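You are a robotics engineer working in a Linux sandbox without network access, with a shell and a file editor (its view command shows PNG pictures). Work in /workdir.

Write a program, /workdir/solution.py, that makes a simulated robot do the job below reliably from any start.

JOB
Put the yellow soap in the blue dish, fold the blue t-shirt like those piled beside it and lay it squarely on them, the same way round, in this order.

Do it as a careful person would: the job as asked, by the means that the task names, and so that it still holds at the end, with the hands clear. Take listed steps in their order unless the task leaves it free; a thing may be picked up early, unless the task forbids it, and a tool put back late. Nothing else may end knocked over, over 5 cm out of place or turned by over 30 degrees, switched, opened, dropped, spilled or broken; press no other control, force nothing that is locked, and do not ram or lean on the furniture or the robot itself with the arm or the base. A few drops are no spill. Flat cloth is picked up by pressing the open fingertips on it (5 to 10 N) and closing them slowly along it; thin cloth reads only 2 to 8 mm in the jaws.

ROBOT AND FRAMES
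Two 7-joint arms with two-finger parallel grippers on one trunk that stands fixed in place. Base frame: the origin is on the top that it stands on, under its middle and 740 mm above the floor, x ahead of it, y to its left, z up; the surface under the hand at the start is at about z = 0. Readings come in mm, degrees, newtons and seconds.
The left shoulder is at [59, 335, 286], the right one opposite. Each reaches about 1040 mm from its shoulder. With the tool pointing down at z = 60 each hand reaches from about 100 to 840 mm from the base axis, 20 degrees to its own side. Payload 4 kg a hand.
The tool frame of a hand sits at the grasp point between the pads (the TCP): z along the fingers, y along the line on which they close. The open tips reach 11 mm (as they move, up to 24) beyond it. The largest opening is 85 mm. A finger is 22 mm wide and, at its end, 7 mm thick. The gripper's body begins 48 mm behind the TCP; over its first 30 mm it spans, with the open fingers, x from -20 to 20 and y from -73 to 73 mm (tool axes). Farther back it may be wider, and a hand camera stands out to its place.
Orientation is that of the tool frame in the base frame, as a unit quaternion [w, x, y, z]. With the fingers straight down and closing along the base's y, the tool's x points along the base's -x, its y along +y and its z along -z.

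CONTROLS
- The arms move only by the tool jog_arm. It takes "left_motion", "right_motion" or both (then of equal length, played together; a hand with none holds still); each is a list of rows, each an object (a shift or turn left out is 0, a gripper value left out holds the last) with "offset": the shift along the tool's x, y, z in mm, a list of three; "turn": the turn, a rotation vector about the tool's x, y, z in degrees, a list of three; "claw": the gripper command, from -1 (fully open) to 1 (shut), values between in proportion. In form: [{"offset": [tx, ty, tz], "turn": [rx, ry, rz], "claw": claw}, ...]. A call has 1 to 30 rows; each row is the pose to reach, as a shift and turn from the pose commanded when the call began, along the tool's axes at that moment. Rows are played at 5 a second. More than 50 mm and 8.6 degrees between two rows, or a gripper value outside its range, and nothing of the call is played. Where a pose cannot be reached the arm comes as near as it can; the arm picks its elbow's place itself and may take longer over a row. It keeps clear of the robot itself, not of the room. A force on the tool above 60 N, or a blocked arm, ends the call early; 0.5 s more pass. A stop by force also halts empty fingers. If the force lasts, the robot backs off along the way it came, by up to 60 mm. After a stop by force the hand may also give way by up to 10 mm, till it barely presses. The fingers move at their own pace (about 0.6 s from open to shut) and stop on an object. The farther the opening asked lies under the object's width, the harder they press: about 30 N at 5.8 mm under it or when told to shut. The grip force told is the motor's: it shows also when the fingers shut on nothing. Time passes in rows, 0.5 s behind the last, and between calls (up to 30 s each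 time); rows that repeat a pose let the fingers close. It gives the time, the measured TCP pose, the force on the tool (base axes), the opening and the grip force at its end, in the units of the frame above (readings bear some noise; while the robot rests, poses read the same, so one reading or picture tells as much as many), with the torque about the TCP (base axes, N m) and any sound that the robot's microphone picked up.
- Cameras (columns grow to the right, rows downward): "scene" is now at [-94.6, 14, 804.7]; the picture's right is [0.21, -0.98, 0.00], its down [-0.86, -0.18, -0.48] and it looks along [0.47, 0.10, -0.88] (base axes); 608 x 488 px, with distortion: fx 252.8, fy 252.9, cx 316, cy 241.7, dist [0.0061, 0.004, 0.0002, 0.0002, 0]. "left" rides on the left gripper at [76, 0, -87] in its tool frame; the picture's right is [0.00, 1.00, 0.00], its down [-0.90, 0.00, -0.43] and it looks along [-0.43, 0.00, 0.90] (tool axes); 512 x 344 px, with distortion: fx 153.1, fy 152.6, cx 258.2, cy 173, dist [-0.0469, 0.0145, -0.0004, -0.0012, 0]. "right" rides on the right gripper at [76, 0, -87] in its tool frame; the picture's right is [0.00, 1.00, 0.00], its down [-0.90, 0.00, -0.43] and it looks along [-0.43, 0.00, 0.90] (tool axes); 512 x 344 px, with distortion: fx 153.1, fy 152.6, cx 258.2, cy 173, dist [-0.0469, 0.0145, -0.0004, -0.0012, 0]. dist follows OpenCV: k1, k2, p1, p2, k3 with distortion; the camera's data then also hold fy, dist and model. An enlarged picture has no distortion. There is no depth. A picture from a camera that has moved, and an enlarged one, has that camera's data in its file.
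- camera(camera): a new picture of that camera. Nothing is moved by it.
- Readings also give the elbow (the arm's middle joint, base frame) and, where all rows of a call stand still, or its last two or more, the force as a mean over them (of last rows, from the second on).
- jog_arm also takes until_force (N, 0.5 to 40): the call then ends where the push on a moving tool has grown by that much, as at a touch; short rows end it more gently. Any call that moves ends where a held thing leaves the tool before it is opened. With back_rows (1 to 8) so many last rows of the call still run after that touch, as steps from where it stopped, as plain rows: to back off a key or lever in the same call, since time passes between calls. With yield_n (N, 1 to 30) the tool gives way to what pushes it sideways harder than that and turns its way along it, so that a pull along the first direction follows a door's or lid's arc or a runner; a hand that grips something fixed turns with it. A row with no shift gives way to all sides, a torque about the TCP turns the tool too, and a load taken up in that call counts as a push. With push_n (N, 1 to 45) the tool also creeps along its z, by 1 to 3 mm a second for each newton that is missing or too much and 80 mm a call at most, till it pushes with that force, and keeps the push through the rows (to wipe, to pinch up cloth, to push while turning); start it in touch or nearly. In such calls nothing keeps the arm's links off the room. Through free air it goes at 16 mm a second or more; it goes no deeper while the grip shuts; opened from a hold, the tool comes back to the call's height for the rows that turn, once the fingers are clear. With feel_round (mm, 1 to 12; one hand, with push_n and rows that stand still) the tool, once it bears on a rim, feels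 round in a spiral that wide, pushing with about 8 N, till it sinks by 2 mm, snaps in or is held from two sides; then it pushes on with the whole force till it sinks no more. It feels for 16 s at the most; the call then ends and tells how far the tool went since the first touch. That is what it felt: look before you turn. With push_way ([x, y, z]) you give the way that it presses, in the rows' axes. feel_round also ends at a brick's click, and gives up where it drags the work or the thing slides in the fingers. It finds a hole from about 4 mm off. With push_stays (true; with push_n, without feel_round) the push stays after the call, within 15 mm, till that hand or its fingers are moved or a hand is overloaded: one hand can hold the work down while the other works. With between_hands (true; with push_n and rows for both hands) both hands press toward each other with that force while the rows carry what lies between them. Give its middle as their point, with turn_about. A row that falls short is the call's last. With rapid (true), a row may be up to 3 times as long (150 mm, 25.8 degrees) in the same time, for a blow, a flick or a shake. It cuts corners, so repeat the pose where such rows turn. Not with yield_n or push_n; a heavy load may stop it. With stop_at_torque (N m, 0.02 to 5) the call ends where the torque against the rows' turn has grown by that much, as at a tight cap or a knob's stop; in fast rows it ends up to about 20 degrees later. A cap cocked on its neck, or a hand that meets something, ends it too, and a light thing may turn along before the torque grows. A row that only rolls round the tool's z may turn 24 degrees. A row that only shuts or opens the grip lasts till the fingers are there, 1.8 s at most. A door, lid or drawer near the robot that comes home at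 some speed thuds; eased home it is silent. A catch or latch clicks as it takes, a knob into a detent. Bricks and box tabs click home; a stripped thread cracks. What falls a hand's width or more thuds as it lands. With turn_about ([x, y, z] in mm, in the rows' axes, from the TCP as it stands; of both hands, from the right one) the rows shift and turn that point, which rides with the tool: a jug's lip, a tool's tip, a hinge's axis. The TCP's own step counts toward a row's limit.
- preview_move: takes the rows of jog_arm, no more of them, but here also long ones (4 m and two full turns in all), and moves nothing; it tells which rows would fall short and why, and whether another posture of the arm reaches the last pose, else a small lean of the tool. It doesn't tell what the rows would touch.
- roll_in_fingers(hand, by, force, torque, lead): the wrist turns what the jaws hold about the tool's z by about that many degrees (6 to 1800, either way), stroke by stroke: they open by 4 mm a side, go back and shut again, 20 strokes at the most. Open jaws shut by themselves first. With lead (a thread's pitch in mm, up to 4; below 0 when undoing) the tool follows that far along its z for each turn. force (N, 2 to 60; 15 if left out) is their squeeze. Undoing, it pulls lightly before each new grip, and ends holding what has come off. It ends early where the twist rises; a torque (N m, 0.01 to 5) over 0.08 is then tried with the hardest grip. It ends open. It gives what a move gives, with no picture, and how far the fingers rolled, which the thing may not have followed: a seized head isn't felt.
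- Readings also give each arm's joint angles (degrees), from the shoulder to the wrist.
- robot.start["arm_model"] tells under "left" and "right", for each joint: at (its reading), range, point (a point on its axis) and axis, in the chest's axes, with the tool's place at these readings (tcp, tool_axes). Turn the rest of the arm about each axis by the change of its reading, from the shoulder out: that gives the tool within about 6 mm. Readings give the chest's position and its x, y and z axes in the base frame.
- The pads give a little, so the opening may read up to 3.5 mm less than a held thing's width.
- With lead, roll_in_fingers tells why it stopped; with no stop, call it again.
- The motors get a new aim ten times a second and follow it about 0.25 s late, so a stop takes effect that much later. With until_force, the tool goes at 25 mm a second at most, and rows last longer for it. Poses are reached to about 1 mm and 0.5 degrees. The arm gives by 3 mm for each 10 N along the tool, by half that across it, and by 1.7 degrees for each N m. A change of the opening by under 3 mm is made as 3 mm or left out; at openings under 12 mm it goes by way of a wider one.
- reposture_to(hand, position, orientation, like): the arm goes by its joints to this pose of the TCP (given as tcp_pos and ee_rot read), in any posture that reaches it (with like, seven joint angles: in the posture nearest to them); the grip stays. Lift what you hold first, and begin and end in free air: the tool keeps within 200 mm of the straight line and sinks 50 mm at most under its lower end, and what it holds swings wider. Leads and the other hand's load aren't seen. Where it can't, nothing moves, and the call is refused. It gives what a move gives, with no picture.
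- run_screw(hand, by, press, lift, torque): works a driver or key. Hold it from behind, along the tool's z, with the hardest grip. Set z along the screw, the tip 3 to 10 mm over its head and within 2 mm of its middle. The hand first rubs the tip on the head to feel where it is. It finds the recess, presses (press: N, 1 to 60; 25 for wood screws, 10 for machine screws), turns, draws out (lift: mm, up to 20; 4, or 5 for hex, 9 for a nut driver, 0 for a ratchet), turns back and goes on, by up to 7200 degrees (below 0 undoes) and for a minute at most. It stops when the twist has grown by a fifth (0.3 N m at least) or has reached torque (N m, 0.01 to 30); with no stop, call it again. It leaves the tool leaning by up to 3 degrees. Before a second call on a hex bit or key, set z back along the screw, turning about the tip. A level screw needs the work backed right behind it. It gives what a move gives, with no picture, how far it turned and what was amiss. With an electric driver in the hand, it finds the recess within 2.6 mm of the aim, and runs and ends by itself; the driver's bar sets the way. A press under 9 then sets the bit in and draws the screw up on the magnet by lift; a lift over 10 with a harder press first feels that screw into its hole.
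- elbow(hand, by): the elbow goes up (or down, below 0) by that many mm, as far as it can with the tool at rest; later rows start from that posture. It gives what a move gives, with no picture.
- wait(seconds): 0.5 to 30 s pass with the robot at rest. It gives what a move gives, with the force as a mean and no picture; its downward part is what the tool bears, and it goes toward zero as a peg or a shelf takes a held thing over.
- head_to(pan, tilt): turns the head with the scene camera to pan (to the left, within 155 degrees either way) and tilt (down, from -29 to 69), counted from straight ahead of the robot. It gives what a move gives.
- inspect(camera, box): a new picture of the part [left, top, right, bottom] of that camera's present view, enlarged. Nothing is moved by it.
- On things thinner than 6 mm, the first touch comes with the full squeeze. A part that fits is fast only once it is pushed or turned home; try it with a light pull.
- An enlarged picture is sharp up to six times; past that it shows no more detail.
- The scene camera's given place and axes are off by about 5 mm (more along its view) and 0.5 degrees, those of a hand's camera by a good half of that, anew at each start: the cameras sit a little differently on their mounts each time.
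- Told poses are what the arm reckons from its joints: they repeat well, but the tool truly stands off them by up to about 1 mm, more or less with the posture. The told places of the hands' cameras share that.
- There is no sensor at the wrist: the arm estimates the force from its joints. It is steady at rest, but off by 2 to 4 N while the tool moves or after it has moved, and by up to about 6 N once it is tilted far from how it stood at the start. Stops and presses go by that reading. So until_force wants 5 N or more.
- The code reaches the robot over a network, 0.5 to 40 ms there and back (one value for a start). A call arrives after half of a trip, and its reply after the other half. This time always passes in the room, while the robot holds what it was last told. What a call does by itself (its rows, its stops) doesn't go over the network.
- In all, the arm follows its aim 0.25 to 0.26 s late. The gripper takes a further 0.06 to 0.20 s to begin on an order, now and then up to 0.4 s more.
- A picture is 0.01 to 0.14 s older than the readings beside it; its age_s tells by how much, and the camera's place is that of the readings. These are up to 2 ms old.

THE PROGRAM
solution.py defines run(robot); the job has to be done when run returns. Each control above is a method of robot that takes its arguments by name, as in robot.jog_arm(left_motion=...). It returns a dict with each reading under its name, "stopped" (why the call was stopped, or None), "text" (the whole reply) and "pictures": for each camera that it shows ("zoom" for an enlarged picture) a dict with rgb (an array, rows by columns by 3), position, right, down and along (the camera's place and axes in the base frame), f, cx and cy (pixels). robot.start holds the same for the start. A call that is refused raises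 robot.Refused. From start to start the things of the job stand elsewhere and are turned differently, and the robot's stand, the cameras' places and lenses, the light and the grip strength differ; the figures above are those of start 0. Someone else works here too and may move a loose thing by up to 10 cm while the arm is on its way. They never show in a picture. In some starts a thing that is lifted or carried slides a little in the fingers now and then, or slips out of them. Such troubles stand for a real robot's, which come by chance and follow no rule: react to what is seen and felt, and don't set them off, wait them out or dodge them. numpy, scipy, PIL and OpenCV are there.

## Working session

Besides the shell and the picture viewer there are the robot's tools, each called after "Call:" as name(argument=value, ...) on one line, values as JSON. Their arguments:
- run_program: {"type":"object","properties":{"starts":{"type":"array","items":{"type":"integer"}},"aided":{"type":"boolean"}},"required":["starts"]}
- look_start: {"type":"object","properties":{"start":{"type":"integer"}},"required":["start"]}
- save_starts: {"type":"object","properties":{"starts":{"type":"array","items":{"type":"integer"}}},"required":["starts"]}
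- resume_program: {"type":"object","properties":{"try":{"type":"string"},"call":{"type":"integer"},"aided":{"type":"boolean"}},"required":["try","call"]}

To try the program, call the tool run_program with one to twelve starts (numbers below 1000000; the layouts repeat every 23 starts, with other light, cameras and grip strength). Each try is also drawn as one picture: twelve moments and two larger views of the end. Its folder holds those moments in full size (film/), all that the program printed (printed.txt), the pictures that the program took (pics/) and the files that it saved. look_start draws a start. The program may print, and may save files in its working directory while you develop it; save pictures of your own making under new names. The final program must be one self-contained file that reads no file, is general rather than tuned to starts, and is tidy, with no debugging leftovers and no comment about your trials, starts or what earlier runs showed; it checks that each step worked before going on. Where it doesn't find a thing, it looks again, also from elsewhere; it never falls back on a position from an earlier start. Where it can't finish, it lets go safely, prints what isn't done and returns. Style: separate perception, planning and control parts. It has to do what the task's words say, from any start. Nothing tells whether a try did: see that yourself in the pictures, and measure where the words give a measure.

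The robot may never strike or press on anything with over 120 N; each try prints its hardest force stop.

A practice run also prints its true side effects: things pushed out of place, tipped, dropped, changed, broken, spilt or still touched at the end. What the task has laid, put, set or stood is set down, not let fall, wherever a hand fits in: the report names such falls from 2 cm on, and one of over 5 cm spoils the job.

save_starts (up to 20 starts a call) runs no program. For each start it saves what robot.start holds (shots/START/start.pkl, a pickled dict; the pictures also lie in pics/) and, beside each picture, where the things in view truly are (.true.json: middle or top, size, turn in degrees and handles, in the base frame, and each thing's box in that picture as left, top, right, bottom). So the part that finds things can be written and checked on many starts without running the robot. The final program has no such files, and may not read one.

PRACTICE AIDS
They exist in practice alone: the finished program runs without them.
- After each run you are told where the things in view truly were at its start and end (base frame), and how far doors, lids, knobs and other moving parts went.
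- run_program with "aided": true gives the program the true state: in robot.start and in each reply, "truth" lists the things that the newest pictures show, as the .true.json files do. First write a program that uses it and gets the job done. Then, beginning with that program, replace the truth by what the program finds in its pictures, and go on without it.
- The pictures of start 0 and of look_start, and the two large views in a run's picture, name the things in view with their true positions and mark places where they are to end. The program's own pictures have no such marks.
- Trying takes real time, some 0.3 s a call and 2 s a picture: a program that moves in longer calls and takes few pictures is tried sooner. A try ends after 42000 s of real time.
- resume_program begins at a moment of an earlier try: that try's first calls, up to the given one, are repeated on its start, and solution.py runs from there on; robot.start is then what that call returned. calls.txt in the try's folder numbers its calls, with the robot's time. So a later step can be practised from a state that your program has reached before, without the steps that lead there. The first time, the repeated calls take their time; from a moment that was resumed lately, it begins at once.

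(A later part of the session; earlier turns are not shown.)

```bash
cd /workdir; cat src/e_control.py src/f_job.py
```

```text
# ======================================================================== control

MAX_ROWS = 30
POSTURE_TOLERANCE = 6.0
PINCH_PRESS, TURN_PRESS = 7.0, 10.0
OUT_OF_REACH = 'a pose was out of reach'


class Rig:
    """The robot's controls, in terms of poses in the base frame."""

    def __init__(self, robot):
        self.robot, self.readings = robot, robot.start
        self.arms = {hand: Arm(robot.start, hand) for hand in HANDS}
        self.camera_errors = {}

    def pose(self, hand):
        w, x, y, z = self.readings[hand + '_ee_rot']
        return Pose(np.array(self.readings[hand + '_tcp_pos'], float), Rotation.from_quat([x, y, z, w]))

    def poses(self):
        return {hand: self.pose(hand) for hand in HANDS}

    def joints(self):
        return {hand: np.array(self.readings[hand + '_joint angles'], float) for hand in HANDS}

    def opening(self, hand):
        return self.readings[hand + '_grip_width']

    def view(self, hand, height):
        """What this hand's camera sees now, as a top view of the plane at this height."""
        balls = [ball for other, joints in self.joints().items()
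                 for ball in list(zip(self.arms[other].balls(joints), BALL_RADII))[:20 if other == hand else None]]
        picture = self.robot.camera(camera=hand)['pictures'][hand]
        error = self.pose(hand).rotation.apply(self.camera_errors.get(hand, np.zeros(3)))
        return TopView({**picture, 'position': picture['position'] - error}, balls, height)

    def overview(self, height):
        """What the head's camera sees now, as a top view of the plane at this height."""
        return TopView(self.robot.camera(camera='scene')['pictures']['scene'], [], height, WHOLE_PICTURE)

    def row(self, hand, goal):
        start = self.pose(hand)
        back = start.rotation.inv()
        row = {'offset': back.apply(goal.position - start.position).tolist(),
               'turn': (back * goal.rotation).as_rotvec(degrees=True).tolist()}
        if goal.opening is not None:
            row['claw'] = float(np.clip(1 - 2 * goal.opening / FULL_OPENING, -1, 1))
        return row

    def move(self, paths, step=45.0, **options):
        """Take the hands along their paths together. Gives why they were stopped, or None."""
        rows = in_steps(self.poses(), paths, step)
        while count := len(next(iter(rows.values()))):
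            count = math.ceil(count / math.ceil(count / MAX_ROWS))
            motions = {hand + '_motion': [self.row(hand, pose) for pose in rows[hand][:count]] for hand in rows}
            self.readings = self.robot.jog_arm(**motions, **options)
            if self.readings['stopped']:
                return self.readings['stopped']
            miss = max(np.linalg.norm(self.pose(hand).position - rows[hand][count - 1].position) for hand in rows)
            if miss > 20 and 'push_n' not in options:
                return OUT_OF_REACH
            rows = in_steps(self.poses(), {hand: rows[hand][count:] for hand in rows}, 49.0, 8.5)
        return None

    def must_move(self, paths, step=45.0):
        if stopped := self.move(paths, step):
            raise Failure(stopped)

    def lift_clear(self):
        """Raise the hands that are low, straight up."""
        for _ in range(3):
            low = {hand: [pose.shifted((TRAVEL_HEIGHT - pose.position[2]) * UP)]
                   for hand, pose in self.poses().items() if pose.position[2] < TRAVEL_HEIGHT - 15}
            if low:
                self.move(low)

    def take_posture(self, hand, pose, joints):
        if np.abs(self.joints()[hand] - joints).max() > POSTURE_TOLERANCE:
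            x, y, z, w = pose.rotation.as_quat().tolist()
            with contextlib.suppress(self.robot.Refused):
                self.readings = self.robot.reposture_to(hand=hand, position=pose.position.tolist(),
                                                        orientation=[w, x, y, z], like=joints.tolist())

    def travel(self, hand, trip, sweep):
        """Take one hand through the air to the start of its sweep. Tells whether it is ready to follow it."""
        now, goal = self.pose(hand), sweep.path[0]
        if np.linalg.norm(now.position - goal.position) > 3 or now.angle_to(goal) > 2:
            self.take_posture(hand, trip.path[0], trip.joints[0])
            self.move({hand: trip.path + [goal]}, 49.0)
        self.take_posture(hand, goal, sweep.joints[0])
        ahead = self.arms[hand].sweep(self.joints()[hand], sweep.path)
        return (np.linalg.norm(self.pose(hand).position - goal.position) < 8
                and ahead is not None and ahead.room > min(sweep.room - SAFE_ROOM, 0))

    def approach(self, paths, may_flip=True):
        """Bring the hands to the starts of their paths, a hand without one to rest."""
        count = len(next(iter(paths.values())))
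        paths = {hand: paths.get(hand) or [rest_pose(self.arms[hand])] * count for hand in HANDS}
        self.lift_clear()
        sweeps, room = choose_postures(self.arms, self.joints(), paths, may_flip)
        if room < -10:
            raise Failure('the arms cannot reach there')
        for attempt in range(3):
            trips, way = choose_trips(self.arms, self.joints(), self.poses(), sweeps)
            if attempt or way < min(SAFE_ROOM, room - 5):
                self.withdraw()
                trips, _ = choose_trips(self.arms, self.joints(), self.poses(), sweeps)
            if all(self.travel(hand, trip, sweeps[hand]) for hand, trip in trips.items()):
                return
        raise Failure('the arms found no way there')

    def withdraw(self):
        """Take both hands to their places of rest."""
        self.lift_clear()
        paths = {hand: [rest_pose(self.arms[hand])] for hand in HANDS}
        sweeps, _ = choose_postures(self.arms, self.joints(), paths, may_flip=False)
        if sweeps is None:
            raise Failure('the arms cannot reach their places of rest')
        for hand, trip in choose_trips(self.arms, self.joints(), self.poses(), sweeps)[0].items():
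            self.travel(hand, trip, sweeps[hand])

    def look(self, hand, spot, distance, height, facing=None):
        """A top view of the plane at this height, from this far above the spot."""
        self.approach({hand: [camera_pose(self.arms[hand], spot, height + distance, facing)]}, may_flip=False)
        return self.view(hand, height)

    def feel_down(self, hand, depth, step=4.0):
        """Lower the hand by this much at most. Tells whether it met something."""
        return self.move({hand: [self.pose(hand).shifted(-depth * UP)]}, step, until_force=6) is not None

    def let_go(self, hands=HANDS, opening=60.0):
        """Open the fingers where they are, and go up."""
        self.move({hand: [self.pose(hand).shifted(0, max(opening, self.opening(hand)))] * 2 for hand in hands})
        self.lift_clear()

    def set_down(self):
        """Lower whatever a hand still holds until it rests, and let go of it."""
        holding = [hand for hand in HANDS if self.opening(hand) > 1.0 and self.readings[hand + '_finger_force'] > 1.5]
        if holding:
            depth = min(self.pose(hand).position[2] for hand in holding) - 30
            self.move({hand: [self.pose(hand).shifted(-max(depth, 0) * UP)] for hand in holding}, 5.0, until_force=6)
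            self.let_go(holding)

    def stage(self, paths, name):
        """The poses of this stage of a move of cloth, with the fingers in the order in which they are now."""
        stages = {hand: getattr(path, name) for hand, path in paths.items()}
        return {hand: [pose.flipped() for pose in poses] if poses[0].angle_to(self.pose(hand)) > 90 else poses
                for hand, poses in stages.items()}

    def holds_cloth(self, hand):
        return 1.0 < self.opening(hand) < 25.0

    def reach_cloth(self, paths):
        """Bring the fingertips down on the cloth."""
        self.approach({hand: path.outline() for hand, path in paths.items()})
        self.must_move(self.stage(paths, 'reach'), 30.0)

    def take_cloth(self, paths):
        """Pinch the cloth and lift it a little. Unless every hand then has a good hold, all let go again."""
        self.move(self.stage(paths, 'pinch'), push_n=PINCH_PRESS)
        if all(map(self.holds_cloth, paths)):
            self.carry(self.stage(paths, 'lift'))
        if all(map(self.holds_cloth, paths)):
            return True
        self.let_go(paths)
        return False

    def put_cloth(self, paths):
        self.carry(self.stage(paths, 'carry'))
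        if any(map(self.holds_cloth, paths)):
            self.move(self.stage(paths, 'release'), 25.0)
        else:
            self.let_go(paths)

    def move_cloth(self, paths):
        self.reach_cloth(paths)
        if self.take_cloth(paths):
            self.put_cloth(paths)

    def carry(self, paths):
        """Follow the paths for as long as a hand holds the cloth, leaving out poses that cannot be reached."""
        while stopped := self.move(paths, 35.0):
            holding = [hand for hand in paths if self.holds_cloth(hand)]
            if not holding:
                return
            if len(holding) == len(paths) and stopped != OUT_OF_REACH:
                raise Failure(stopped)
            done = 1 + np.argmin([np.linalg.norm(pose.position - self.pose(holding[0]).position)
                                  for pose in paths[holding[0]]])
            if done == len(paths[holding[0]]):
                return
            paths = {hand: path[done:] for hand, path in paths.items()}

    def slide_cloth(self, paths):
        """Press the open fingertips on the cloth, and take it along over the table."""
        self.reach_cloth(paths)
        self.move(self.stage(paths, 'carry'), push_n=TURN_PRESS)
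        self.lift_clear()


# ======================================================================== the job

LOOKOUTS = ((340, 470), (320, 0), (340, -470), (180, 640), (430, 230), (430, -230), (180, -640))
LOOKOUT_HEIGHT, LOOKING_REACH, PILE_DISTANCE = 500.0, 520.0, 350.0
LARGEST_CAMERA_ERROR = 15.0
TRIES, SOAP_TRIES = 4, 12


def hand_for(spot):
    return 'left' if spot[1] > 180 else 'right'


class Job:
    def __init__(self, robot):
        self.rig = Rig(robot)
        self.survey = []
        self.pile = self.cloth = self.shirt_yaw = self.hem_line = None

    # ------------------------------------------------------------ looking

    def leads(self, find, height, hint):
        """Places worth a close look: the hint, then what pictures from high up show, the earlier ones first."""
        if hint is not None:
            yield hint
        fresh = (self.look_out(np.array([*spot, 0.0])) for spot in LOOKOUTS)
        for view in itertools.chain(list(self.survey), fresh):
            if sighting := find(view.at(height)):
                yield sighting.box.origin

    def look_out(self, spot):
        self.survey.insert(0, self.rig.look(hand_for(spot), spot, LOOKOUT_HEIGHT, 0.0))
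        return self.survey[0]

    def viewer(self, spot):
        """The hand to look at the spot with: the one whose camera is calibrated, if it can get there."""
        return next((hand for hand in self.rig.camera_errors
                     if np.linalg.norm(flat(spot - self.rig.arms[hand].shoulder)) < LOOKING_REACH), hand_for(spot))

    def locate(self, name, find, height, distance, hint=None, facing=None):
        """See the whole thing from right above it."""
        for spot in self.leads(find, height, hint):
            for attempt in range(3):
                try:
                    view = self.rig.look(self.viewer(spot), spot, distance * (1 + 0.07 * attempt), height, facing)
                except Failure:
                    break
                if (sighting := find(view)) is None:
                    break
                if sighting.patch.whole and np.linalg.norm(sighting.box.origin - flat(spot)) < 0.25 * distance:
                    return sighting
                spot = sighting.box.origin
        raise Failure(f'the {name} was not found')

    def locate_pile(self):
        height = self.pile.top if self.pile else PILE_GUESS
        sighting = self.locate('pile', find_pile, height - PILE_EDGE, PILE_DISTANCE, self.pile and self.pile.origin)
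        self.pile = replace(sighting.box, top=height)
        return sighting

    def locate_cloth(self, height, distance, hint=None, facing=0.0):
        self.cloth = self.locate('blue t-shirt', find_cloth, height, distance, hint, facing)
        return self.cloth.patch

    def measure_pile(self):
        """Find the pile, and feel how high it is."""
        sighting = self.locate_pile()
        hand, spot = hand_for(self.pile.origin), self.pile.point(0.2 * self.pile.length, 0)
        above = fingertip_pose(spot + (PILE_GUESS + 45) * UP, np.cross(spot - self.rig.arms[hand].shoulder, UP), 0)
        self.rig.approach({hand: [above.shifted(60 * UP), above]})
        self.rig.must_move({hand: [replace(self.rig.pose(hand), position=above.position)]})
        if not self.rig.feel_down(hand, PILE_GUESS + 40):
            raise Failure('the top of the pile was not felt')
        top = self.rig.pose(hand).position[2] - above.position[2] + PILE_GUESS + 45
        self.pile = replace((find_pile(sighting.view.at(top - PILE_EDGE)) or sighting).box, top=top)

    def calibrate_camera(self):
        """Two looks at the pile, the hand turned opposite ways, disagree by twice the error in the camera's place."""
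        spot, hand = self.pile.origin, hand_for(self.pile.origin)
        outward = azimuth(spot - self.rig.arms[hand].shoulder)
        with contextlib.suppress(Failure):
            first, second = (find_pile(self.rig.look(hand, spot, PILE_DISTANCE, self.pile.top - PILE_EDGE, facing))
                             for facing in (outward + 90, outward - 90))
            if first and second and first.patch.whole and second.patch.whole:
                error = (second.box.origin - first.box.origin) / 2
                if np.linalg.norm(error) < LARGEST_CAMERA_ERROR:
                    self.rig.camera_errors[hand] = self.rig.pose(hand).rotation.inv().apply(error)

    # ------------------------------------------------------------ the soap

    def put_soap_in_dish(self):
        self.measure_pile()
        self.calibrate_camera()
        dish_spot = soap_spot = None
        for _ in range(SOAP_TRIES):
            dish = self.locate('dish', find_dish, DISH_TOP, 210, dish_spot)
            if soap_lies_in(dish):
                return
            if nearby := find_soap(dish.view.at(SOAP_TOP)):
                soap_spot = nearby.box.origin
            soap = self.locate('soap', find_soap, SOAP_TOP, 200, soap_spot).box
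            dish_spot, soap_spot = dish.box.origin, soap.origin
            hand = hand_for(soap.origin)
            outward = azimuth(dish_spot - self.rig.arms[hand].shoulder)
            dish = dish.box.facing(outward + np.clip(wrap(azimuth(dish_spot - soap_spot) - outward), -45, 45))
            if soap := self.pick_soap(hand, soap.facing(outward + wrap(dish.yaw - outward) / 2), dish):
                self.place_soap(hand, soap, dish)
        raise Failure('the soap did not come to lie in the dish')

    def pick_soap(self, hand, soap, dish):
        """Gives where the bar lay, if it is now in the fingers."""
        rig = self.rig
        rig.approach({hand: [camera_pose(rig.arms[hand], soap.origin, 210, soap.yaw)]}, may_flip=False)
        rig.must_move({hand: [camera_pose(rig.arms[hand], soap.origin, 175, soap.yaw)] * 2})
        again = find_soap(rig.view(hand, SOAP_TOP))
        if again is None or not again.patch.whole or abs(wrap(again.box.yaw - soap.yaw, 180)) > 30:
            return None
        soap = again.box.facing(soap.yaw)
        opening = min(soap.width + (12 if dish.outside(soap.origin) < 10 else 24), FULL_OPENING)
        rig.must_move({hand: [replace(soap_hold(soap, height, soap.width), opening=opening) for height in (70, 48)]})
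        rig.feel_down(hand, 48 - SOAP_GRIP_HEIGHT)
        rig.move({hand: [rig.pose(hand).shifted(0, 0)] * 2})
        if not 0.5 * soap.width < rig.opening(hand) < soap.width + 8:
            rig.let_go([hand], opening)
            return None
        return soap

    def place_soap(self, hand, soap, dish):
        """Carry the bar low, see that the dish is still there, and feel the bar down into it, or else back."""
        rig, width = self.rig, self.rig.opening(hand)
        gripped = rig.pose(hand).position[2] - soap_hold(soap, 0, width).position[2]
        high = gripped + soap_lift(soap, dish, self.pile)
        short_of_dish = soap_hold(dish, high, width).shifted(-(CAMERA_OFFSET[0] + 5) * dish.along)
        if not rig.move({hand: [soap_hold(soap, high, width), short_of_dish, short_of_dish]}, 30.0):
            goal = dish if dish_is_at(rig.view(hand, DISH_TOP), dish) else soap
            rig.move({hand: [soap_hold(goal, high, width), soap_hold(goal, gripped + 32, width)]}, 25.0)
        if rig.opening(hand) > width - 10:
            rig.feel_down(hand, rig.pose(hand).position[2] - soap_hold(dish, 2, width).position[2], 3.0)
        rig.let_go([hand], width + 9)

    # ------------------------------------------------------------ the shirt

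    def fold_shirt(self):
        self.fold_sides()
        self.fold_hem()

    def fold_sides(self):
        """Fold both sides in, to a little under the pile's width, as the folds spread when the shirt is lifted.

        The first fold also draws the shirt in between the arms.
        """
        outline = self.locate_cloth(3, 540).outline
        yaw = mirror_axis(outline)
        left, right = (side_edge(outline, Frame(np.zeros(3), yaw), side) for side in (1, -1))
        body = Frame((left.origin + right.origin) / 2, left.yaw + wrap(right.yaw - left.yaw) / 2)
        self.shirt_yaw, self.hem_line = body.yaw, body.origin[0]
        neck = body.point(body.local(outline)[:, 0].min(), 0)
        first = -1 if neck[1] > 0 else 1
        flap = body.local(left.origin)[1] - (self.pile.width - SPREAD) / 2
        self.fold_side(first, flap, first * 10 - neck[1])
        self.fold_side(-first, flap, 0.0)

    def fold_side(self, side, flap, drag):
        """Fold in a flap this wide, having drawn the shirt to the left by `drag`."""
        def edge_on(which):
            edge = side_edge(self.cloth.patch.outline, Frame(np.zeros(3), self.shirt_yaw), which)
            return Frame(edge.point(-self.pile.length, 0), edge.yaw)

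        near, far = edge_on(side), edge_on(-side)
        remaining, skew = far.local(near.origin)[1] - side * flap, wrap(near.yaw - far.yaw)
        goal = far.origin[1] + drag
        for _ in range(TRIES):
            outline, far = self.cloth.patch.outline, edge_on(-side)
            shift = np.array([0, goal - far.origin[1] if drag else 0, 0])
            corner, cuff = find_hem_corner(outline, self.shirt_yaw, side), find_cuff(outline, self.shirt_yaw, side)
            paths = plan_side_fold(corner, cuff, Frame(far.point(0, remaining), far.yaw + skew), side, shift)
            if not paths:
                return
            self.rig.move_cloth(paths)
            self.locate_cloth(6, 540, far.point(0, remaining / 2) + shift)
        raise Failure('a side of the shirt did not stay folded')

    def fold_hem(self):
        """Fold the strip in half. The head's camera tells how it swings as it is drawn ahead, before the fold."""
        for _ in range(TRIES):
            strip, outline = fit_box(self.cloth.patch, self.shirt_yaw), self.cloth.patch.outline
            paths = plan_hem_fold(strip, outline)
            self.rig.reach_cloth(paths)
            before = self.rig.overview(8)
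            if self.rig.take_cloth(paths):
                self.rig.put_cloth(plan_hem_fold(strip, outline, find_swing(before, self.rig.overview(8), strip)))
            outline = self.locate_cloth(12, 380, strip.point(-strip.length / 8, 0)).outline
            self.shirt_yaw = strip.yaw
            if np.ptp(strip.local(outline)[:, 0]) < 1.4 * self.pile.length:
                return
        raise Failure('the hem did not stay folded')

    def pile_shirt(self):
        self.turn_packet()
        pile = self.lay_packet()
        if fault := find_fault(self.cloth, pile):
            raise Failure(fault)

    def turn_packet(self):
        """Turn the folded shirt on the table, so that its folded edge faces the robot."""
        hand = OTHER[hand_for(self.pile.origin)]
        packet = fit_packet(self.cloth.patch, self.shirt_yaw)
        goal = np.array([self.hem_line - packet.length / 2 - 10, 100 * np.sign(self.pile.origin[1]), 0])
        angle = -SIDE[hand] * 180 - packet.yaw
        for _ in range(TRIES):
            self.rig.slide_cloth({hand: plan_turn(packet, goal, angle)})
            packet = fit_packet(self.locate_cloth(12, 380, goal), -0.1 * angle)
            angle, self.shirt_yaw = -packet.yaw, packet.yaw
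            if abs(angle) < 15 and np.linalg.norm(packet.origin - goal) < 40:
                return
        raise Failure('the folded shirt could not be turned')

    def lay_packet(self):
        """Take the folded shirt over to the pile. Gives the last sighting of the bare pile."""
        for _ in range(TRIES):
            pile = self.locate_pile()
            packet, outline = fit_packet(self.cloth.patch, self.shirt_yaw), self.cloth.patch.outline
            self.rig.move_cloth({hand: plan_lay(self.rig.arms, hand, packet, outline, self.pile) for hand in HANDS})
            self.locate_cloth(self.pile.top + 16, 330, self.pile.origin, facing=None)
            if self.pile.outside(self.cloth.box.origin) < 0:
                return pile
            left_behind = fit_packet(self.locate_cloth(12, 380, packet.origin), packet.yaw)
            if np.linalg.norm(left_behind.origin - packet.origin) > 50:
                raise Failure('the folded shirt slipped out on the way')
        raise Failure('the folded shirt could not be gripped')


def run(robot):
    job = Job(robot)
    steps = [('putting the soap in the dish', job.put_soap_in_dish), ('folding the t-shirt', job.fold_shirt),
             ('laying the t-shirt squarely on the pile', job.pile_shirt)]
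    try:
        while steps:
            steps[0][1]()
            steps.pop(0)
    except (Failure, robot.Refused) as why:
        print(f"Not done: {', '.join(name for name, _ in steps)} ({why}).")
    finally:
        for tidy_up in (job.rig.set_down, job.rig.withdraw):
            with contextlib.suppress(Failure, robot.Refused):
                tidy_up()
```

View /workdir/dev/final_031.png

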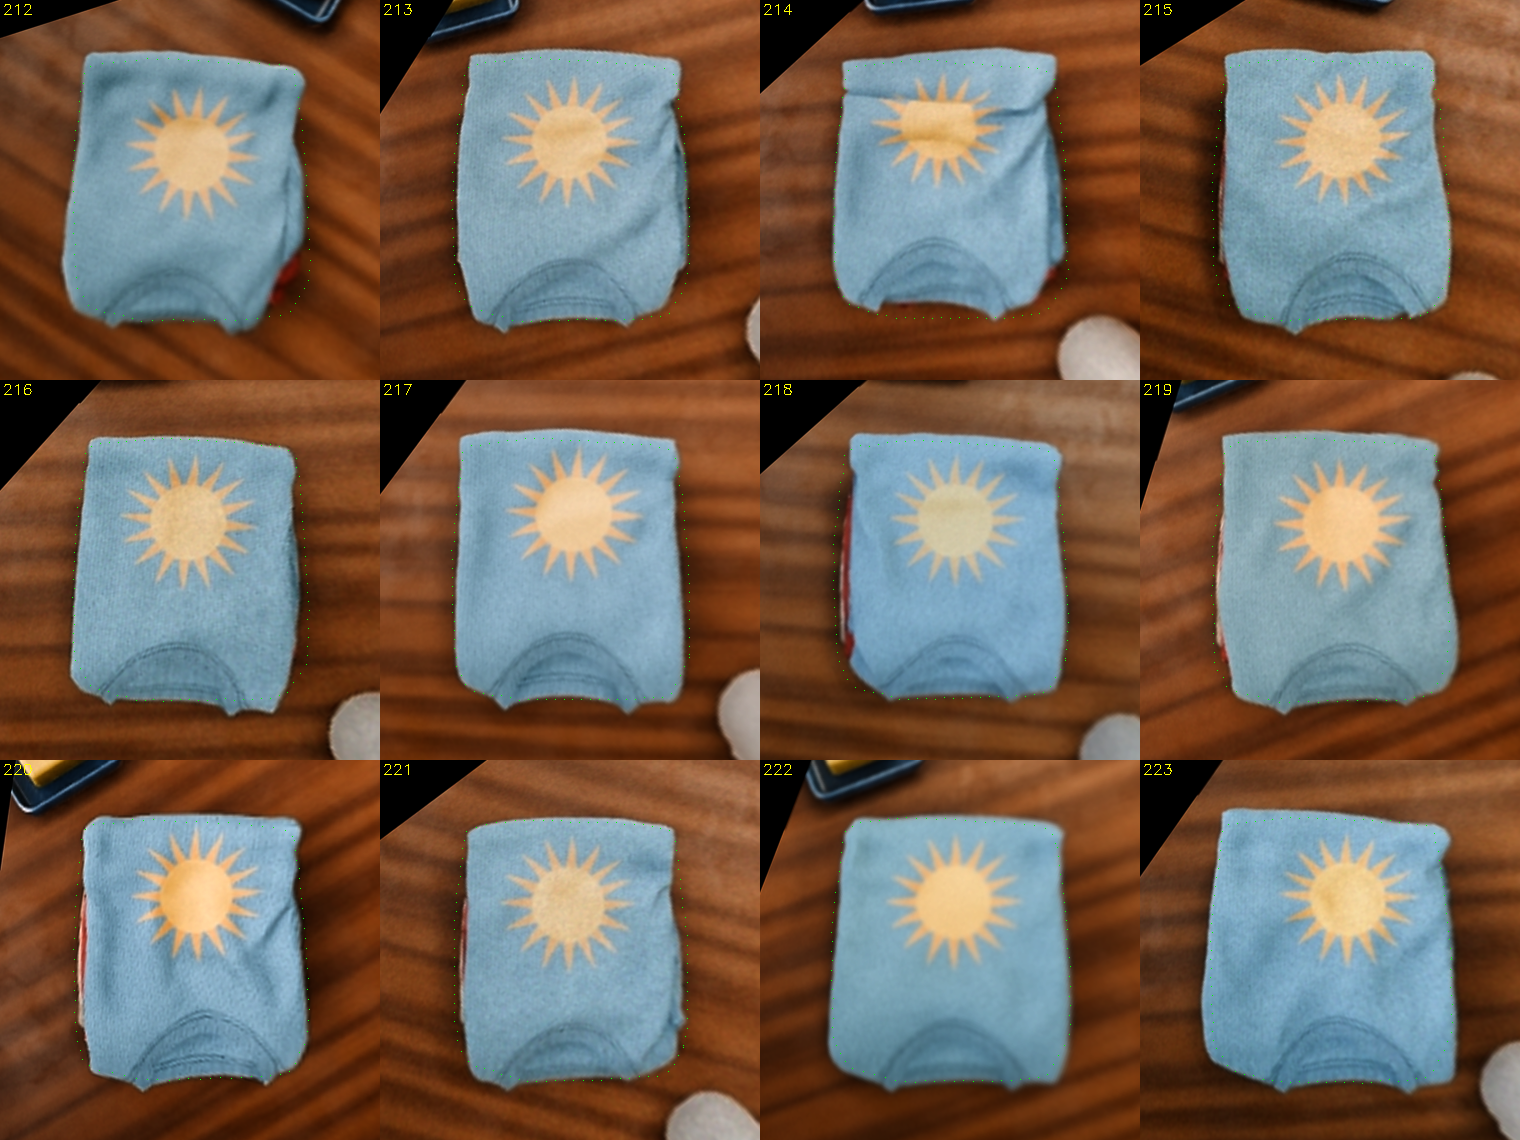

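```bash
cd /workdir; cat dev/mont.py | head -30; cat dev/log.py; cat dev/o_v10.py; cat dev/chk2.py; cat dev/fin.py; cat dev/upk.py; ls runs/031_start214/film runs/031_start214/pics; tail -22 runs/031_start214/calls.txt
```

```text
import sys
from PIL import Image, ImageDraw
def mont(files, out, cols=3, w=None):
    ims=[Image.open(f).convert('RGB') for f in files]
    if w: ims=[i.resize((w,int(i.height*w/i.width)),Image.LANCZOS) for i in ims]
    W=max(i.width for i in ims); H=max(i.height for i in ims)
    rows=(len(ims)+cols-1)//cols
    M=Image.new('RGB',(W*min(cols,len(ims)),H*rows))
    for k,(i,f) in enumerate(zip(ims,files)):
        ImageDraw.Draw(i).text((3,3),f.split('/')[-1],fill=(0,255,0))
        M.paste(i,(W*(k%cols),H*(k//cols)))
    M.save(out)
if __name__=='__main__':
    mont(sys.argv[3:],'/workdir/dev/m.png',int(sys.argv[1]),int(sys.argv[2]))


# ---- practice overlay: logging
import time, pickle, builtins, traceback, os
T0 = time.time(); _LOG = open('log.txt', 'w', buffering=1); TRUTH = {}; STATE = {'n': 0}
def log(*a): builtins.print(*a, file=_LOG)
def rr(x): return np.round(np.asarray(x, float)).astype(int).tolist()
class Spy:
    def __init__(s, r): s.r = r; s.start = r.start; s.Refused = r.Refused
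    def __getattr__(s, k):
        def call(**kw):
            STATE['n'] += 1
            try: rep = getattr(s.r, k)(**kw)
            except s.r.Refused as e:
                log(STATE['n'], k, 'REFUSED', e); raise
            for t in rep.get('truth') or []: TRUTH[t['name']] = t
            if 'clock' in rep and k != 'camera':
                hs = [h for h in HANDS if h + '_motion' in kw or kw.get('hand') == h]
                log(STATE['n'], k[:3], f"t={rep['clock']} real={time.time()-T0:.0f}", *[f"{h[0].upper()}{rr(rep[h+'_tcp_pos'])} F{rr(rep[h+'_wrist_force'])} w={rep[h+'_grip_width']} g={rep[h+'_finger_force']}" for h in hs], f"E{round(rep['left_elbow'][0])}",
                    *[x for x in kw if 'motion' not in x and k == 'jog_arm'], rep['stopped'] or '', *[l for l in rep['text'].split('\n') if 'reach' in l or 'short' in l or 'would' in l or 'ound' in l])
            return rep
        return call
_locate = Job.locate
def locate(self, name, *a, **k):
    s = _locate(self, name, *a, **k); b = s.box
    t = TRUTH.get({'pile': 'folded red t-shirt', 'dish': 'blue dish', 'soap': 'yellow soap'}.get(name, name))
    log('SEEN', name, rr(b.origin[:2]), rr([b.yaw, b.length, b.width]), 'truth', t and {k: (rr(v) if not isinstance(v, str) else v) for k, v in t.items() if k != 'name' and not isinstance(v, dict)})
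    if 't-shirt' in name:
        STATE['v'] = STATE.get('v', 0) + 1
        pickle.dump({'picture': s.view.picture, 'balls': s.view.balls, 'height': s.view.height, 'truth': dict(TRUTH), 'box': (b.origin, b.yaw)}, open(f'cloth{STATE["v"]}.pkl', 'wb'))
    return s
Job.locate = locate
def which(robot):
    for s in range(20):
        if np.allclose(pickle.load(open(f'/workdir/shots/{s}/start.pkl', 'rb'))['left_tcp_pos'], robot.start['left_tcp_pos'], atol=1): return s
def snap(rig, name, cam='scene'):
    if 'Fake' in type(rig.robot.r).__name__: return
    p = rig.robot.camera(camera=cam)['pictures'][cam]; cv2.imwrite(f'v_{name}.png', p['rgb'][:, :, ::-1])
def zoom_at(rig, name, point, half=60, cam='scene'):
    if 'Fake' in type(rig.robot.r).__name__: return
    p = rig.robot.start['pictures'][cam]; d = point - np.array(p['position'])
    c = p['cx'] + p['f'] * (d @ p['right']) / (d @ p['along']); r = p['cy'] + p['f'] * (d @ p['down']) / (d @ p['along'])
    p = rig.robot.inspect(camera=cam, box=[max(int(c - half), 0), max(int(r - half), 0), int(c + half), int(r + half)])['pictures']['zoom']; cv2.imwrite(f'v_{name}.png', p['rgb'][:, :, ::-1])
def tips(rig): return {h: p.position + 24 * p.rotation.apply(UP) for h, p in rig.poses().items()}
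def sample(rig, name, frame=None):
    T = tips(rig); mid = (T['left'] + T['right']) / 2
    zoom_at(rig, name, mid - 100 * UP, 80); t = TRUTH.get('blue t-shirt')
    F = frame or Frame(mid, azimuth(T['left'] - T['right']) - 90)
    if t and 'neck' in t: log('SAMPLE', name, rig.readings['clock'], 'tips', *[rr([*F.local(T[h]), T[h][2]]) for h in HANDS], 'neck', rr([*F.local(np.array(t['neck'])), t['neck'][2]]), 'own', *[rr([*F.local(np.array(q)), q[2]]) for q in t['own_corners']])
TABLE = {s: dict(ROUND_FINGERTIP=16.0) for s in (74, 120, 63, 65, 36, 69, 73)}
TABLE.update({s: dict(ROUND_FINGERTIP=28.0) for s in (97, 143, 109, 132, 106)})
def which(robot):
    for s in TABLE:
        st = pickle.load(open(f'/workdir/shots/{s}/start.pkl', 'rb'))
        if np.allclose(st['pictures']['scene']['position'], robot.start['pictures']['scene']['position'], atol=0.3) and np.allclose(st['left_tcp_pos'], robot.start['left_tcp_pos'], atol=1): return s
def put_cloth(self, paths):
    self.carry(self.stage(paths, 'carry'))
    on_pile = abs(self.pose('left').position[1]) > 400 and abs(self.pose('right').position[1]) > 300 and len(paths) == 2
    def show(name):
        if on_pile and 'Fake' not in type(self.robot.r).__name__:
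            T = tips(self); zoom_at(self, name, (T['left'] + T['right']) / 2 - [60, 20, 0], 50); snap(self, name + 'R', 'right')
            t = TRUTH.get('blue t-shirt'); p = TRUTH.get('folded red t-shirt')
            if t and p:
                F = Frame(flat(p['centre']), p['yaw'] - 90)
                log('LAY', name, 'tips', *[rr([*F.local(T[h]), T[h][2]]) for h in HANDS], 'centre', rr(F.local(np.array(t['centre']))), 'neck', rr(F.local(np.array(t['neck']))), 'corners', *[rr([*F.local(np.array(q)), q[2]]) for q in t['corners']], 'top', t['top_z'])
    show('held')
    if any(map(self.holds_cloth, paths)):
        self.move(self.stage(paths, 'release'), 25.0)
    else:
        self.let_go(paths)
    show('free')
Rig.put_cloth = put_cloth
_run = run
def run(robot):
    s = which(robot); v = TABLE.get(s, {}); globals().update(v); log('START', s); log('VARIANT', *v.values())
    try: _run(Spy(robot))
    except Exception: log(traceback.format_exc())
"""chk2.py RUN starts: find_fault on the saved pictures (works for unaided runs too)"""
import sys, glob, json, pickle
sys.path.insert(0,'/workdir/dev')
exec(open('/workdir/src/a_geometry.py').read()+open('/workdir/src/b_perception.py').read()+open('/workdir/dev/extra.py').read())
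r=lambda x: np.round(x).astype(int).tolist()
def load(f):
    p=json.load(open(f[:-3]+'json')); p['rgb']=cv2.imread(f)[:,:,::-1].copy(); return p
def last_views(run,s):
    fs=[f for f in sorted(glob.glob(f'/workdir/runs/{run}_start{s}/pics/*.png')) if f.endswith(('left.png','right.png')) and '/000_' not in f]
    shirt=find_cloth(TopView(load(fs[-1]),[],57))
    for f in fs[::-1][1:]:
        pile=find_pile(TopView(load(f),[],31))
        if pile and pile.patch.whole: return shirt,pile
if __name__=='__main__':
  for s in sys.argv[2:]:
    shirt,pile=last_views(sys.argv[1],s); b=fit_packet(shirt.patch,pile.box.yaw); o=shirt.patch.outline
    E=pile.box.extents(pile.patch.outline); low,high=pile.box.extents(o)-E
    print(s,'pile',r(E[1]-E[0]),'low',r(low),'high',r(high),'size',r(high-low),'fit',r([b.length,b.width]),r([b.length-pile.box.length,b.width-pile.box.width]),'yaw',r(b.yaw-pile.box.yaw),'stick',r(b.outside(o[b.local(o)[:,0]>-b.length/2]).max()),find_fault(shirt,pile))
"""fin.py RUN starts: the last picture of each try as a top view in the frame of the pile as last seen"""
import sys; sys.path.insert(0,'/workdir/dev')
from chk2 import last_views
from cl import *
ims=[]; size,rad=380,170
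for s in sys.argv[2:]:
    shirt,pile=last_views(sys.argv[1],s); im,px=crop(shirt.view.picture,pile.box.origin,pile.box.yaw,57,rad,size/2/rad); im=cv2.resize(im,(size,size))
    g=im.astype(np.float32); m=np.percentile(g[size//3:2*size//3,size//3:2*size//3,1],70); im=np.clip(255*(g/m*0.8)**1.6,0,255).astype(np.uint8)
    for q in pile.patch.outline[::4]: cv2.circle(im,px(np.r_[q,0]),0,(0,255,0),-1)
    cv2.putText(im,s,(2,14),0,.5,(255,255,0)); ims.append(im)
while len(ims)%4: ims.append(ims[0]*0)
cv2.imwrite('/workdir/dev/m.png',np.vstack([np.hstack(ims[i:i+4]) for i in range(0,len(ims),4)])[:,:,::-1])
"""upk.py RUN starts: strip, folded, turned packet of unaided runs"""
import sys; sys.path.insert(0,'/workdir/dev')
from chk2 import load
from cl import *
ims=[]; size=380
for s in sys.argv[2:]:
    fs=[f for f in sorted(glob.glob(f'/workdir/runs/{sys.argv[1]}_start{s}/pics/*.png')) if f.endswith(('left.png','right.png')) and '/000_' not in f]
    for f,z,rad in ((fs[-5],6,270),(fs[-4],12,170),(fs[-3],12,170),(fs[-1],57,190)):
        p=load(f); c=find_cloth(TopView(p,[],z)); b=fit_packet(c.patch,0) if z>6 else fit_box(c.patch,0)
        im,px=crop(p,b.origin,0,z,rad,size/2/rad); im=cv2.resize(im,(size,size)); print(s,z,np.round([*b.origin[:2],b.yaw,b.length,b.width]))
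        g=im.astype(np.float32); m=np.percentile(g[size//3:2*size//3,size//3:2*size//3,1],70); im=np.clip(255*(g/m*0.8)**1.6,0,255).astype(np.uint8)
        cv2.putText(im,s,(2,14),0,.5,(255,255,0)); ims.append(im)
cv2.imwrite('/workdir/dev/m.png',np.vstack([np.hstack(ims[i:i+4]) for i in range(0,len(ims),4)])[:,:,::-1])
runs/031_start214/film:
00_0s.png
01_22s.png
02_43s.png
03_71s.png
04_97s.png
05_121s.png
06_158s.png
07_190s.png
08_213s.png
09_253s.png
10_303s.png
11_359s.png

runs/031_start214/pics:
000_left.json
000_left.png
000_right.json
000_right.png
000_scene.json
000_scene.png
009_left.json
009_left.png
013_left.json
013_left.png
024_left.json
024_left.png
030_left.json
030_left.png
034_left.json
034_left.png
036_left.json
036_left.png
039_left.json
039_left.png
046_left.json
046_left.png
053_left.json
053_left.png
057_left.json
057_left.png
060_left.json
060_left.png
079_left.json
079_left.png
094_left.json
094_left.png
101_scene.json
101_scene.png
104_scene.json
104_scene.png
113_left.json
113_left.png
128_left.json
128_left.png
132_left.json
132_left.png
151_left.json
151_left.png
101 277.4 s camera
102 281.9 s jog_arm
103 289.1 s reposture_to
104 289.2 s camera
105 296.1 s jog_arm
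106 303.0 s reposture_to
107 307.8 s jog_arm
108 312.2 s reposture_to
109 313.7 s jog_arm
110 317.5 s jog_arm
111 318.3 s jog_arm
112 323.6 s jog_arm
113 328.9 s jog_arm
114 331.8 s jog_arm
115 336.1 s jog_arm
116 339.6 s jog_arm
117 342.8 s reposture_to
118 345.9 s jog_arm
119 354.3 s reposture_to
120 354.3 s camera
121 356.8 s jog_arm
122 359.3 s reposture_to
```

```bash
cd /workdir; python - <<'E'
from PIL import Image, ImageDraw
n=['030','034','036','040','043','046','050','057','065']
W=Image.new('RGB',(512*3,344*3))
for i,k in enumerate(n):
    im=Image.open(f'runs/031_start217/pics/{k}_left.png').convert('RGB'); ImageDraw.Draw(im).text((5,5),k,fill=(255,255,0)); W.paste(im,(512*(i%3),344*(i//3)))
W.save('dev/m.png')
E
```

```text
(no output)
```

View /workdir/dev/m.png

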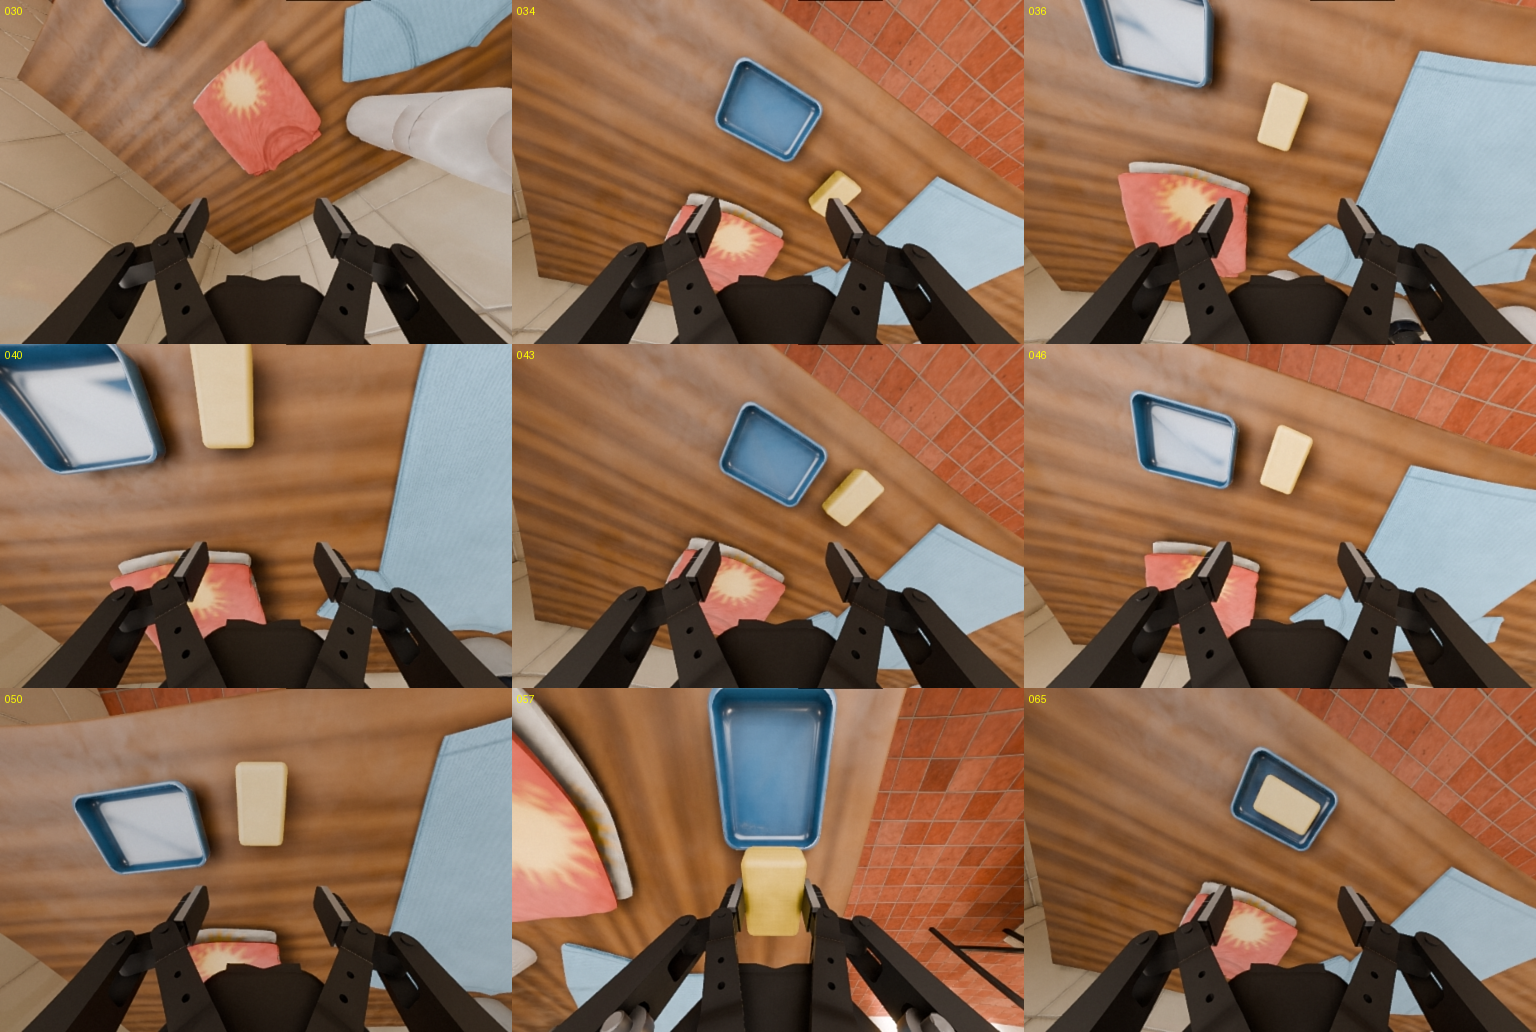

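```bash
cd /workdir; cat dev/o_r1.py; echo ------; cat dev/o_v9.py; echo ------; cat dev/fake3.py; echo -----; cat dev/cl.py dev/extra.py; ls shots; nproc; free -g
```

```text
def zoom(rig, name, cam, box):
    p = rig.robot.inspect(camera=cam, box=box)['pictures']['zoom']; cv2.imwrite(f'v_{name}.png', p['rgb'][:, :, ::-1])
def run(robot):
    rig = Rig(Spy(robot)); P = rig.poses(); ahead = np.array([0.07, -1, 0])
    B = [198, 150, 318, 250]
    zoom(rig, 'a0', 'right', B)
    for k, (a, up, w) in enumerate(((0, 0, 16), (12, 2, 40), (34, 8, 40), (26, 85, 40))):
        rig.move({h: [P[h].shifted(a * ahead + up * UP, w)] for h in HANDS}, 25.0); zoom(rig, f'a{k + 1}', 'right', B)
    # look at the right fingertips with the left camera
    tip = rig.pose('right').position
    rig.move({'left': [rig.pose('left').shifted(np.array([-60, 120, 20.0]))]})
    snap(rig, 'a5', 'left'); snap(rig, 'a6', 'scene')
    p = rig.robot.camera(camera='scene')['pictures']['scene']
    d = tip - np.array(p['position']); c = p['cx'] + p['f'] * (d @ p['right']) / (d @ p['along']); r = p['cy'] + p['f'] * (d @ p['down']) / (d @ p['along'])
    zoom(rig, 'a7', 'scene', [int(c - 45), int(r - 35), int(c + 45), int(r + 35)])
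------
_fs = find_swing
def find_swing(before, after, strip):
    a = _fs(before, after, strip); log('SWING', round(a, 2), 'neck shift', round(-math.radians(a) * 445, 1))
    pickle.dump((before.picture, after.picture, (strip.origin, strip.yaw, strip.length, strip.width), dict(TRUTH)), open('swing.pkl', 'wb')); return a
_ps = Job.pile_shirt
def pile_shirt(self):
    try: _ps(self)
    except Failure as e: log('FAULT', e); raise
Job.pile_shirt = pile_shirt
_cc = Job.calibrate_camera
def calibrate_camera(self):
    _cc(self); log('CAL', {h: np.round(e, 1).tolist() for h, e in self.rig.camera_errors.items()})
Job.calibrate_camera = calibrate_camera
TABLE = {}
for ks, v in (((17, 13, 0), (1.5, 28)), ((10, 5, 3), (1.5, 34)), ((18, 12, 16), (3.0, 28)), ((4, 8, 19), (3.0, 34))):
    for k in ks: TABLE[k] = dict(SHOULDER_TAPER=v[0], PACKET_LEAN=float(v[1]))
_run = run
def run(robot):
    v = TABLE.get(which(robot), {}); globals().update(v); log('VARIANT', *v.values())
    try: _run(Spy(robot))
    except Exception: log(traceback.format_exc())
------
"""fake2 + drawn pictures + a polygon for the cloth: runs the whole program offline"""
import sys, time, importlib.util, numpy as np, cv2, json, traceback
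sys.path.insert(0,'/workdir/dev')
from fake2 import Fake, G, Rot
class Fake3(Fake):
    def __init__(s,n,m):
        super().__init__(n); s.m=m; T={t['name']:t for t in s.start['truth']}; s.T=T
        B=lambda t,off,l,w,top: m.Box(m.flat(t['centre']),t['yaw']+off,l,w,top)
        s.pile=B(T['folded red t-shirt'],-90,232,208,41); s.soap=B(T['yellow soap'],90,75,45,30); s.dish=B(T['blue dish'],0,120,90,22)
        s.F=m.Frame(np.array([78.,54-100*(n%23==7),0]),4)
        half=[(0,0),(-5,45),(-18,70),(10,182),(96,277),(205,222),(190,182),(483,182)]
        s.poly=np.array(half+[(u,-v) for u,v in half[::-1]],float); s.z=3; s.stage=0; s.held=0
    def camera(s,camera):
        m=s.m
        if camera=='scene':
            p={k:np.array(v) for k,v in s.start['pictures']['scene'].items() if k in ('position','right','down','along')}; p.update(f=153.,fy=153.,cx=258.,cy=173.,dist=[0]*5)
            s.ns=s.__dict__.get('ns',0)+1
            if s.ns==2: piv=s.F.point(445,0); s.F=m.Frame(piv+m.turn(m.UP,2).apply(s.F.origin-piv)+50*s.F.along,s.F.yaw+2)
        else:
            x,X,_,_=s.A[camera].forward(s.q[camera])
            p=dict(position=x+X@[76,0,-87],right=X@[0,1,0],down=X@m.unit([-.9,0,-.43]),along=X@m.unit([-.43,0,.9]),f=153.,fy=153.,cx=258.,cy=173.,dist=[0]*5)
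        im=np.zeros((344,512,3),np.uint8); im[:]=(160,105,60)
        def draw(P,z,c):
            P=np.array(P,float); P=np.concatenate([np.linspace(a,b,20) for a,b in zip(P,np.roll(P,-1,0))]); P[:,2]=z; d=P-p['position']; dz=np.maximum(d@p['along'],5)
            uv=np.c_[258+153*(d@p['right'])/dz,173+153*(d@p['down'])/dz]; cv2.fillPoly(im,[np.round(uv*16).astype(np.int32)],c,cv2.LINE_AA,4)
        draw(s.dish.corners(),18,(70,120,160)); draw(s.pile.corners(),31,(220,110,100))
        draw([s.pile.point(55+45*np.cos(a),45*np.sin(a)) for a in np.linspace(0,6.2,20)],41,(240,210,150))
        draw(s.soap.corners(),26,(230,205,140)); draw([s.F.point(u,v) for u,v in s.poly],s.z,(150,185,205))
        if s.z>50: draw([s.pile.point(55+45*np.cos(a),45*np.sin(a)) for a in np.linspace(0,6.2,20)],55,(240,210,150))
        p['rgb']=im; r=s.rep(); r['pictures']={camera:p}; return r
    def jog_arm(s,**kw):
        m=s.m; w0=dict(s.w); r=super().jog_arm(**kw)
        for h in s.A:
            if h+'_motion' not in kw: continue
            P=np.array(r[h+'_tcp_pos'])
            if 'until_force' in kw and s.w[h]==0 and s.pile.outside(P)<0 and P[2]<66:
                s.q[h],_=s.A[h].solve(s.q[h],G['Pose'](np.array([P[0],P[1],65.3]),Rot.from_matrix(s.A[h].forward(s.q[h])[1]))); r=s.rep(); r['stopped']='touch'
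            elif s.w[h]==0 and w0[h]>0 and P[2]<60: s.held=45 if s.soap.outside(P)<0 else 4; r=s.rep()
            elif s.w[h]>0 and s.held==45:
                s.held=0; s.soap=m.Box(m.flat(P),s.dish.yaw,75,45,30); r=s.rep()
        return r
def load():
    spec=importlib.util.spec_from_file_location('sol','/workdir/solution.py'); m=importlib.util.module_from_spec(spec); sys.modules['sol']=m; spec.loader.exec_module(m); exec(open('/workdir/dev/extra.py').read(),vars(m)); return m
def hook(m,f):
    def after(name,fn):
        o=getattr(m,name)
        def w(*a,**k):
            f.pending=lambda: fn(*a,**k); return o(*a,**k)
        setattr(m,name,w)
    def side(hc,cuff,crease,sd,drag):
        lim=sd*f.F.local(crease.origin)[1]; f.F.origin=f.F.origin+0.7*drag; f.poly[:,1]=sd*np.minimum(sd*f.poly[:,1],lim); f.z=6
    def hem(*a): f.poly[:,0]=np.minimum(f.poly[:,0],222); f.z=12
    def trn(packet,goal,angle,*a):
        f.poly=f.F.local(np.array([f.F.point(u,v) for u,v in f.poly]))-f.F.local(packet.origin); f.F=m.Frame(goal,f.F.yaw+angle)
    def lay(arms,hand,packet,outline,pile,*a): f.F=m.Frame(pile.origin,pile.yaw); f.z=53
    after('plan_side_fold',side); after('plan_hem_fold',hem); after('plan_turn',trn); after('plan_lay',lay)
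    for name in ('put_cloth','slide_cloth'):
        def mk(o):
            def w(*a,**k):
                r=o(*a,**k); f.pending(); f.pending=lambda:None; f.marks.append(round(f.t)); return r
            return w
        setattr(m.Rig,name,mk(getattr(m.Rig,name)))
    f.marks=[]
if __name__=='__main__':
    for n in sys.argv[1:]:
        t=time.process_time(); m=load(); f=Fake3(int(n),m); hook(m,f)
        try: m.run(f)
        except Exception: traceback.print_exc()
        print(n,'time',round(f.t),f.marks,'calls',f.n,'repostures',f.rp,'cpu',round(time.process_time()-t),'back',f.back,'wide',f.wide,'low',f.low,f.notes,flush=True)
-----
"""cl.py RUN cols scale which(1-based, or -1 last) starts... : top views of the cloth sightings"""
import sys, pickle, glob, os
sys.path.insert(0,'/workdir/dev')
exec(open('/workdir/src/a_geometry.py').read()+open('/workdir/src/b_perception.py').read()+open('/workdir/dev/extra.py').read())
from ortho import project
def crop(p,c,yaw,z,r,s):
    F=Frame(flat(c),yaw); U,W=np.meshgrid(np.arange(r,-r,-1/s),np.arange(r,-r,-1/s),indexing='ij')
    uv=np.nan_to_num(project(p,F.origin+U[...,None]*F.along+W[...,None]*F.across+z*UP),nan=-9).astype(np.float32)
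    im=cv2.remap(p['rgb'],uv[...,0],uv[...,1],cv2.INTER_CUBIC)
    return im,lambda P:tuple(int(round((r-a)*s)) for a in F.local(P)[::-1])
if __name__=='__main__':
    run,cols,size,r=sys.argv[1],int(sys.argv[2]),int(sys.argv[3]),float(sys.argv[4]); ims=[]
    for s in sys.argv[6:]:
        fs=sorted(glob.glob(f'/workdir/runs/{run}_start{s}/cloth*.pkl'),key=lambda f:int(f.split('cloth')[-1][:-4]))
        for k in map(int,sys.argv[5].split(',')):
            if not fs or k>len(fs): continue
            D=pickle.load(open(fs[k-1 if k>0 else k],'rb')); pi=D['truth']['folded red t-shirt']; c=D['box'][0]; yaw=0
            on=np.linalg.norm(c[:2]-pi['centre'][:2])<120
            if on: c,yaw=pi['centre'],pi['yaw']-90
            im,px=crop(D['picture'],c,yaw,D['height'],r,size/2/r); im=cv2.resize(im,(size,size))
            g=im.astype(np.float32); m=np.percentile(g[size//3:2*size//3,size//3:2*size//3,1],70); im=np.clip(255*(g/m*0.8)**1.6,0,255).astype(np.uint8)
            if on:
                for q in Box(flat(c),yaw,244,215).corners(): cv2.drawMarker(im,px(q),(0,255,0),cv2.MARKER_CROSS,9)
            t=D['truth']['blue t-shirt']
            cv2.putText(im,f"{s}:{k} z{t.get('top_z','')}",(2,12),0,.45,(255,255,0)); ims.append(im)
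    while len(ims)%cols: ims.append(ims[0]*0)
    cv2.imwrite('/workdir/dev/m.png',np.vstack([np.hstack(ims[i:i+cols]) for i in range(0,len(ims),cols)])[:,:,::-1])

Box.corners = lambda s: np.array([s.point(a * s.length / 2, b * s.width / 2) for a, b in ((1, 1), (1, -1), (-1, -1), (-1, 1))])
0
1
10
106
109
11
12
120
13
132
14
143
15
16
17
18
19
2
3
36
4
5
6
63
65
69
7
73
74
8
9
97
2
               total        used        free      shared  buff/cache   available
Mem:               3           0           3           0           0           3
Swap:              0           0           0
```

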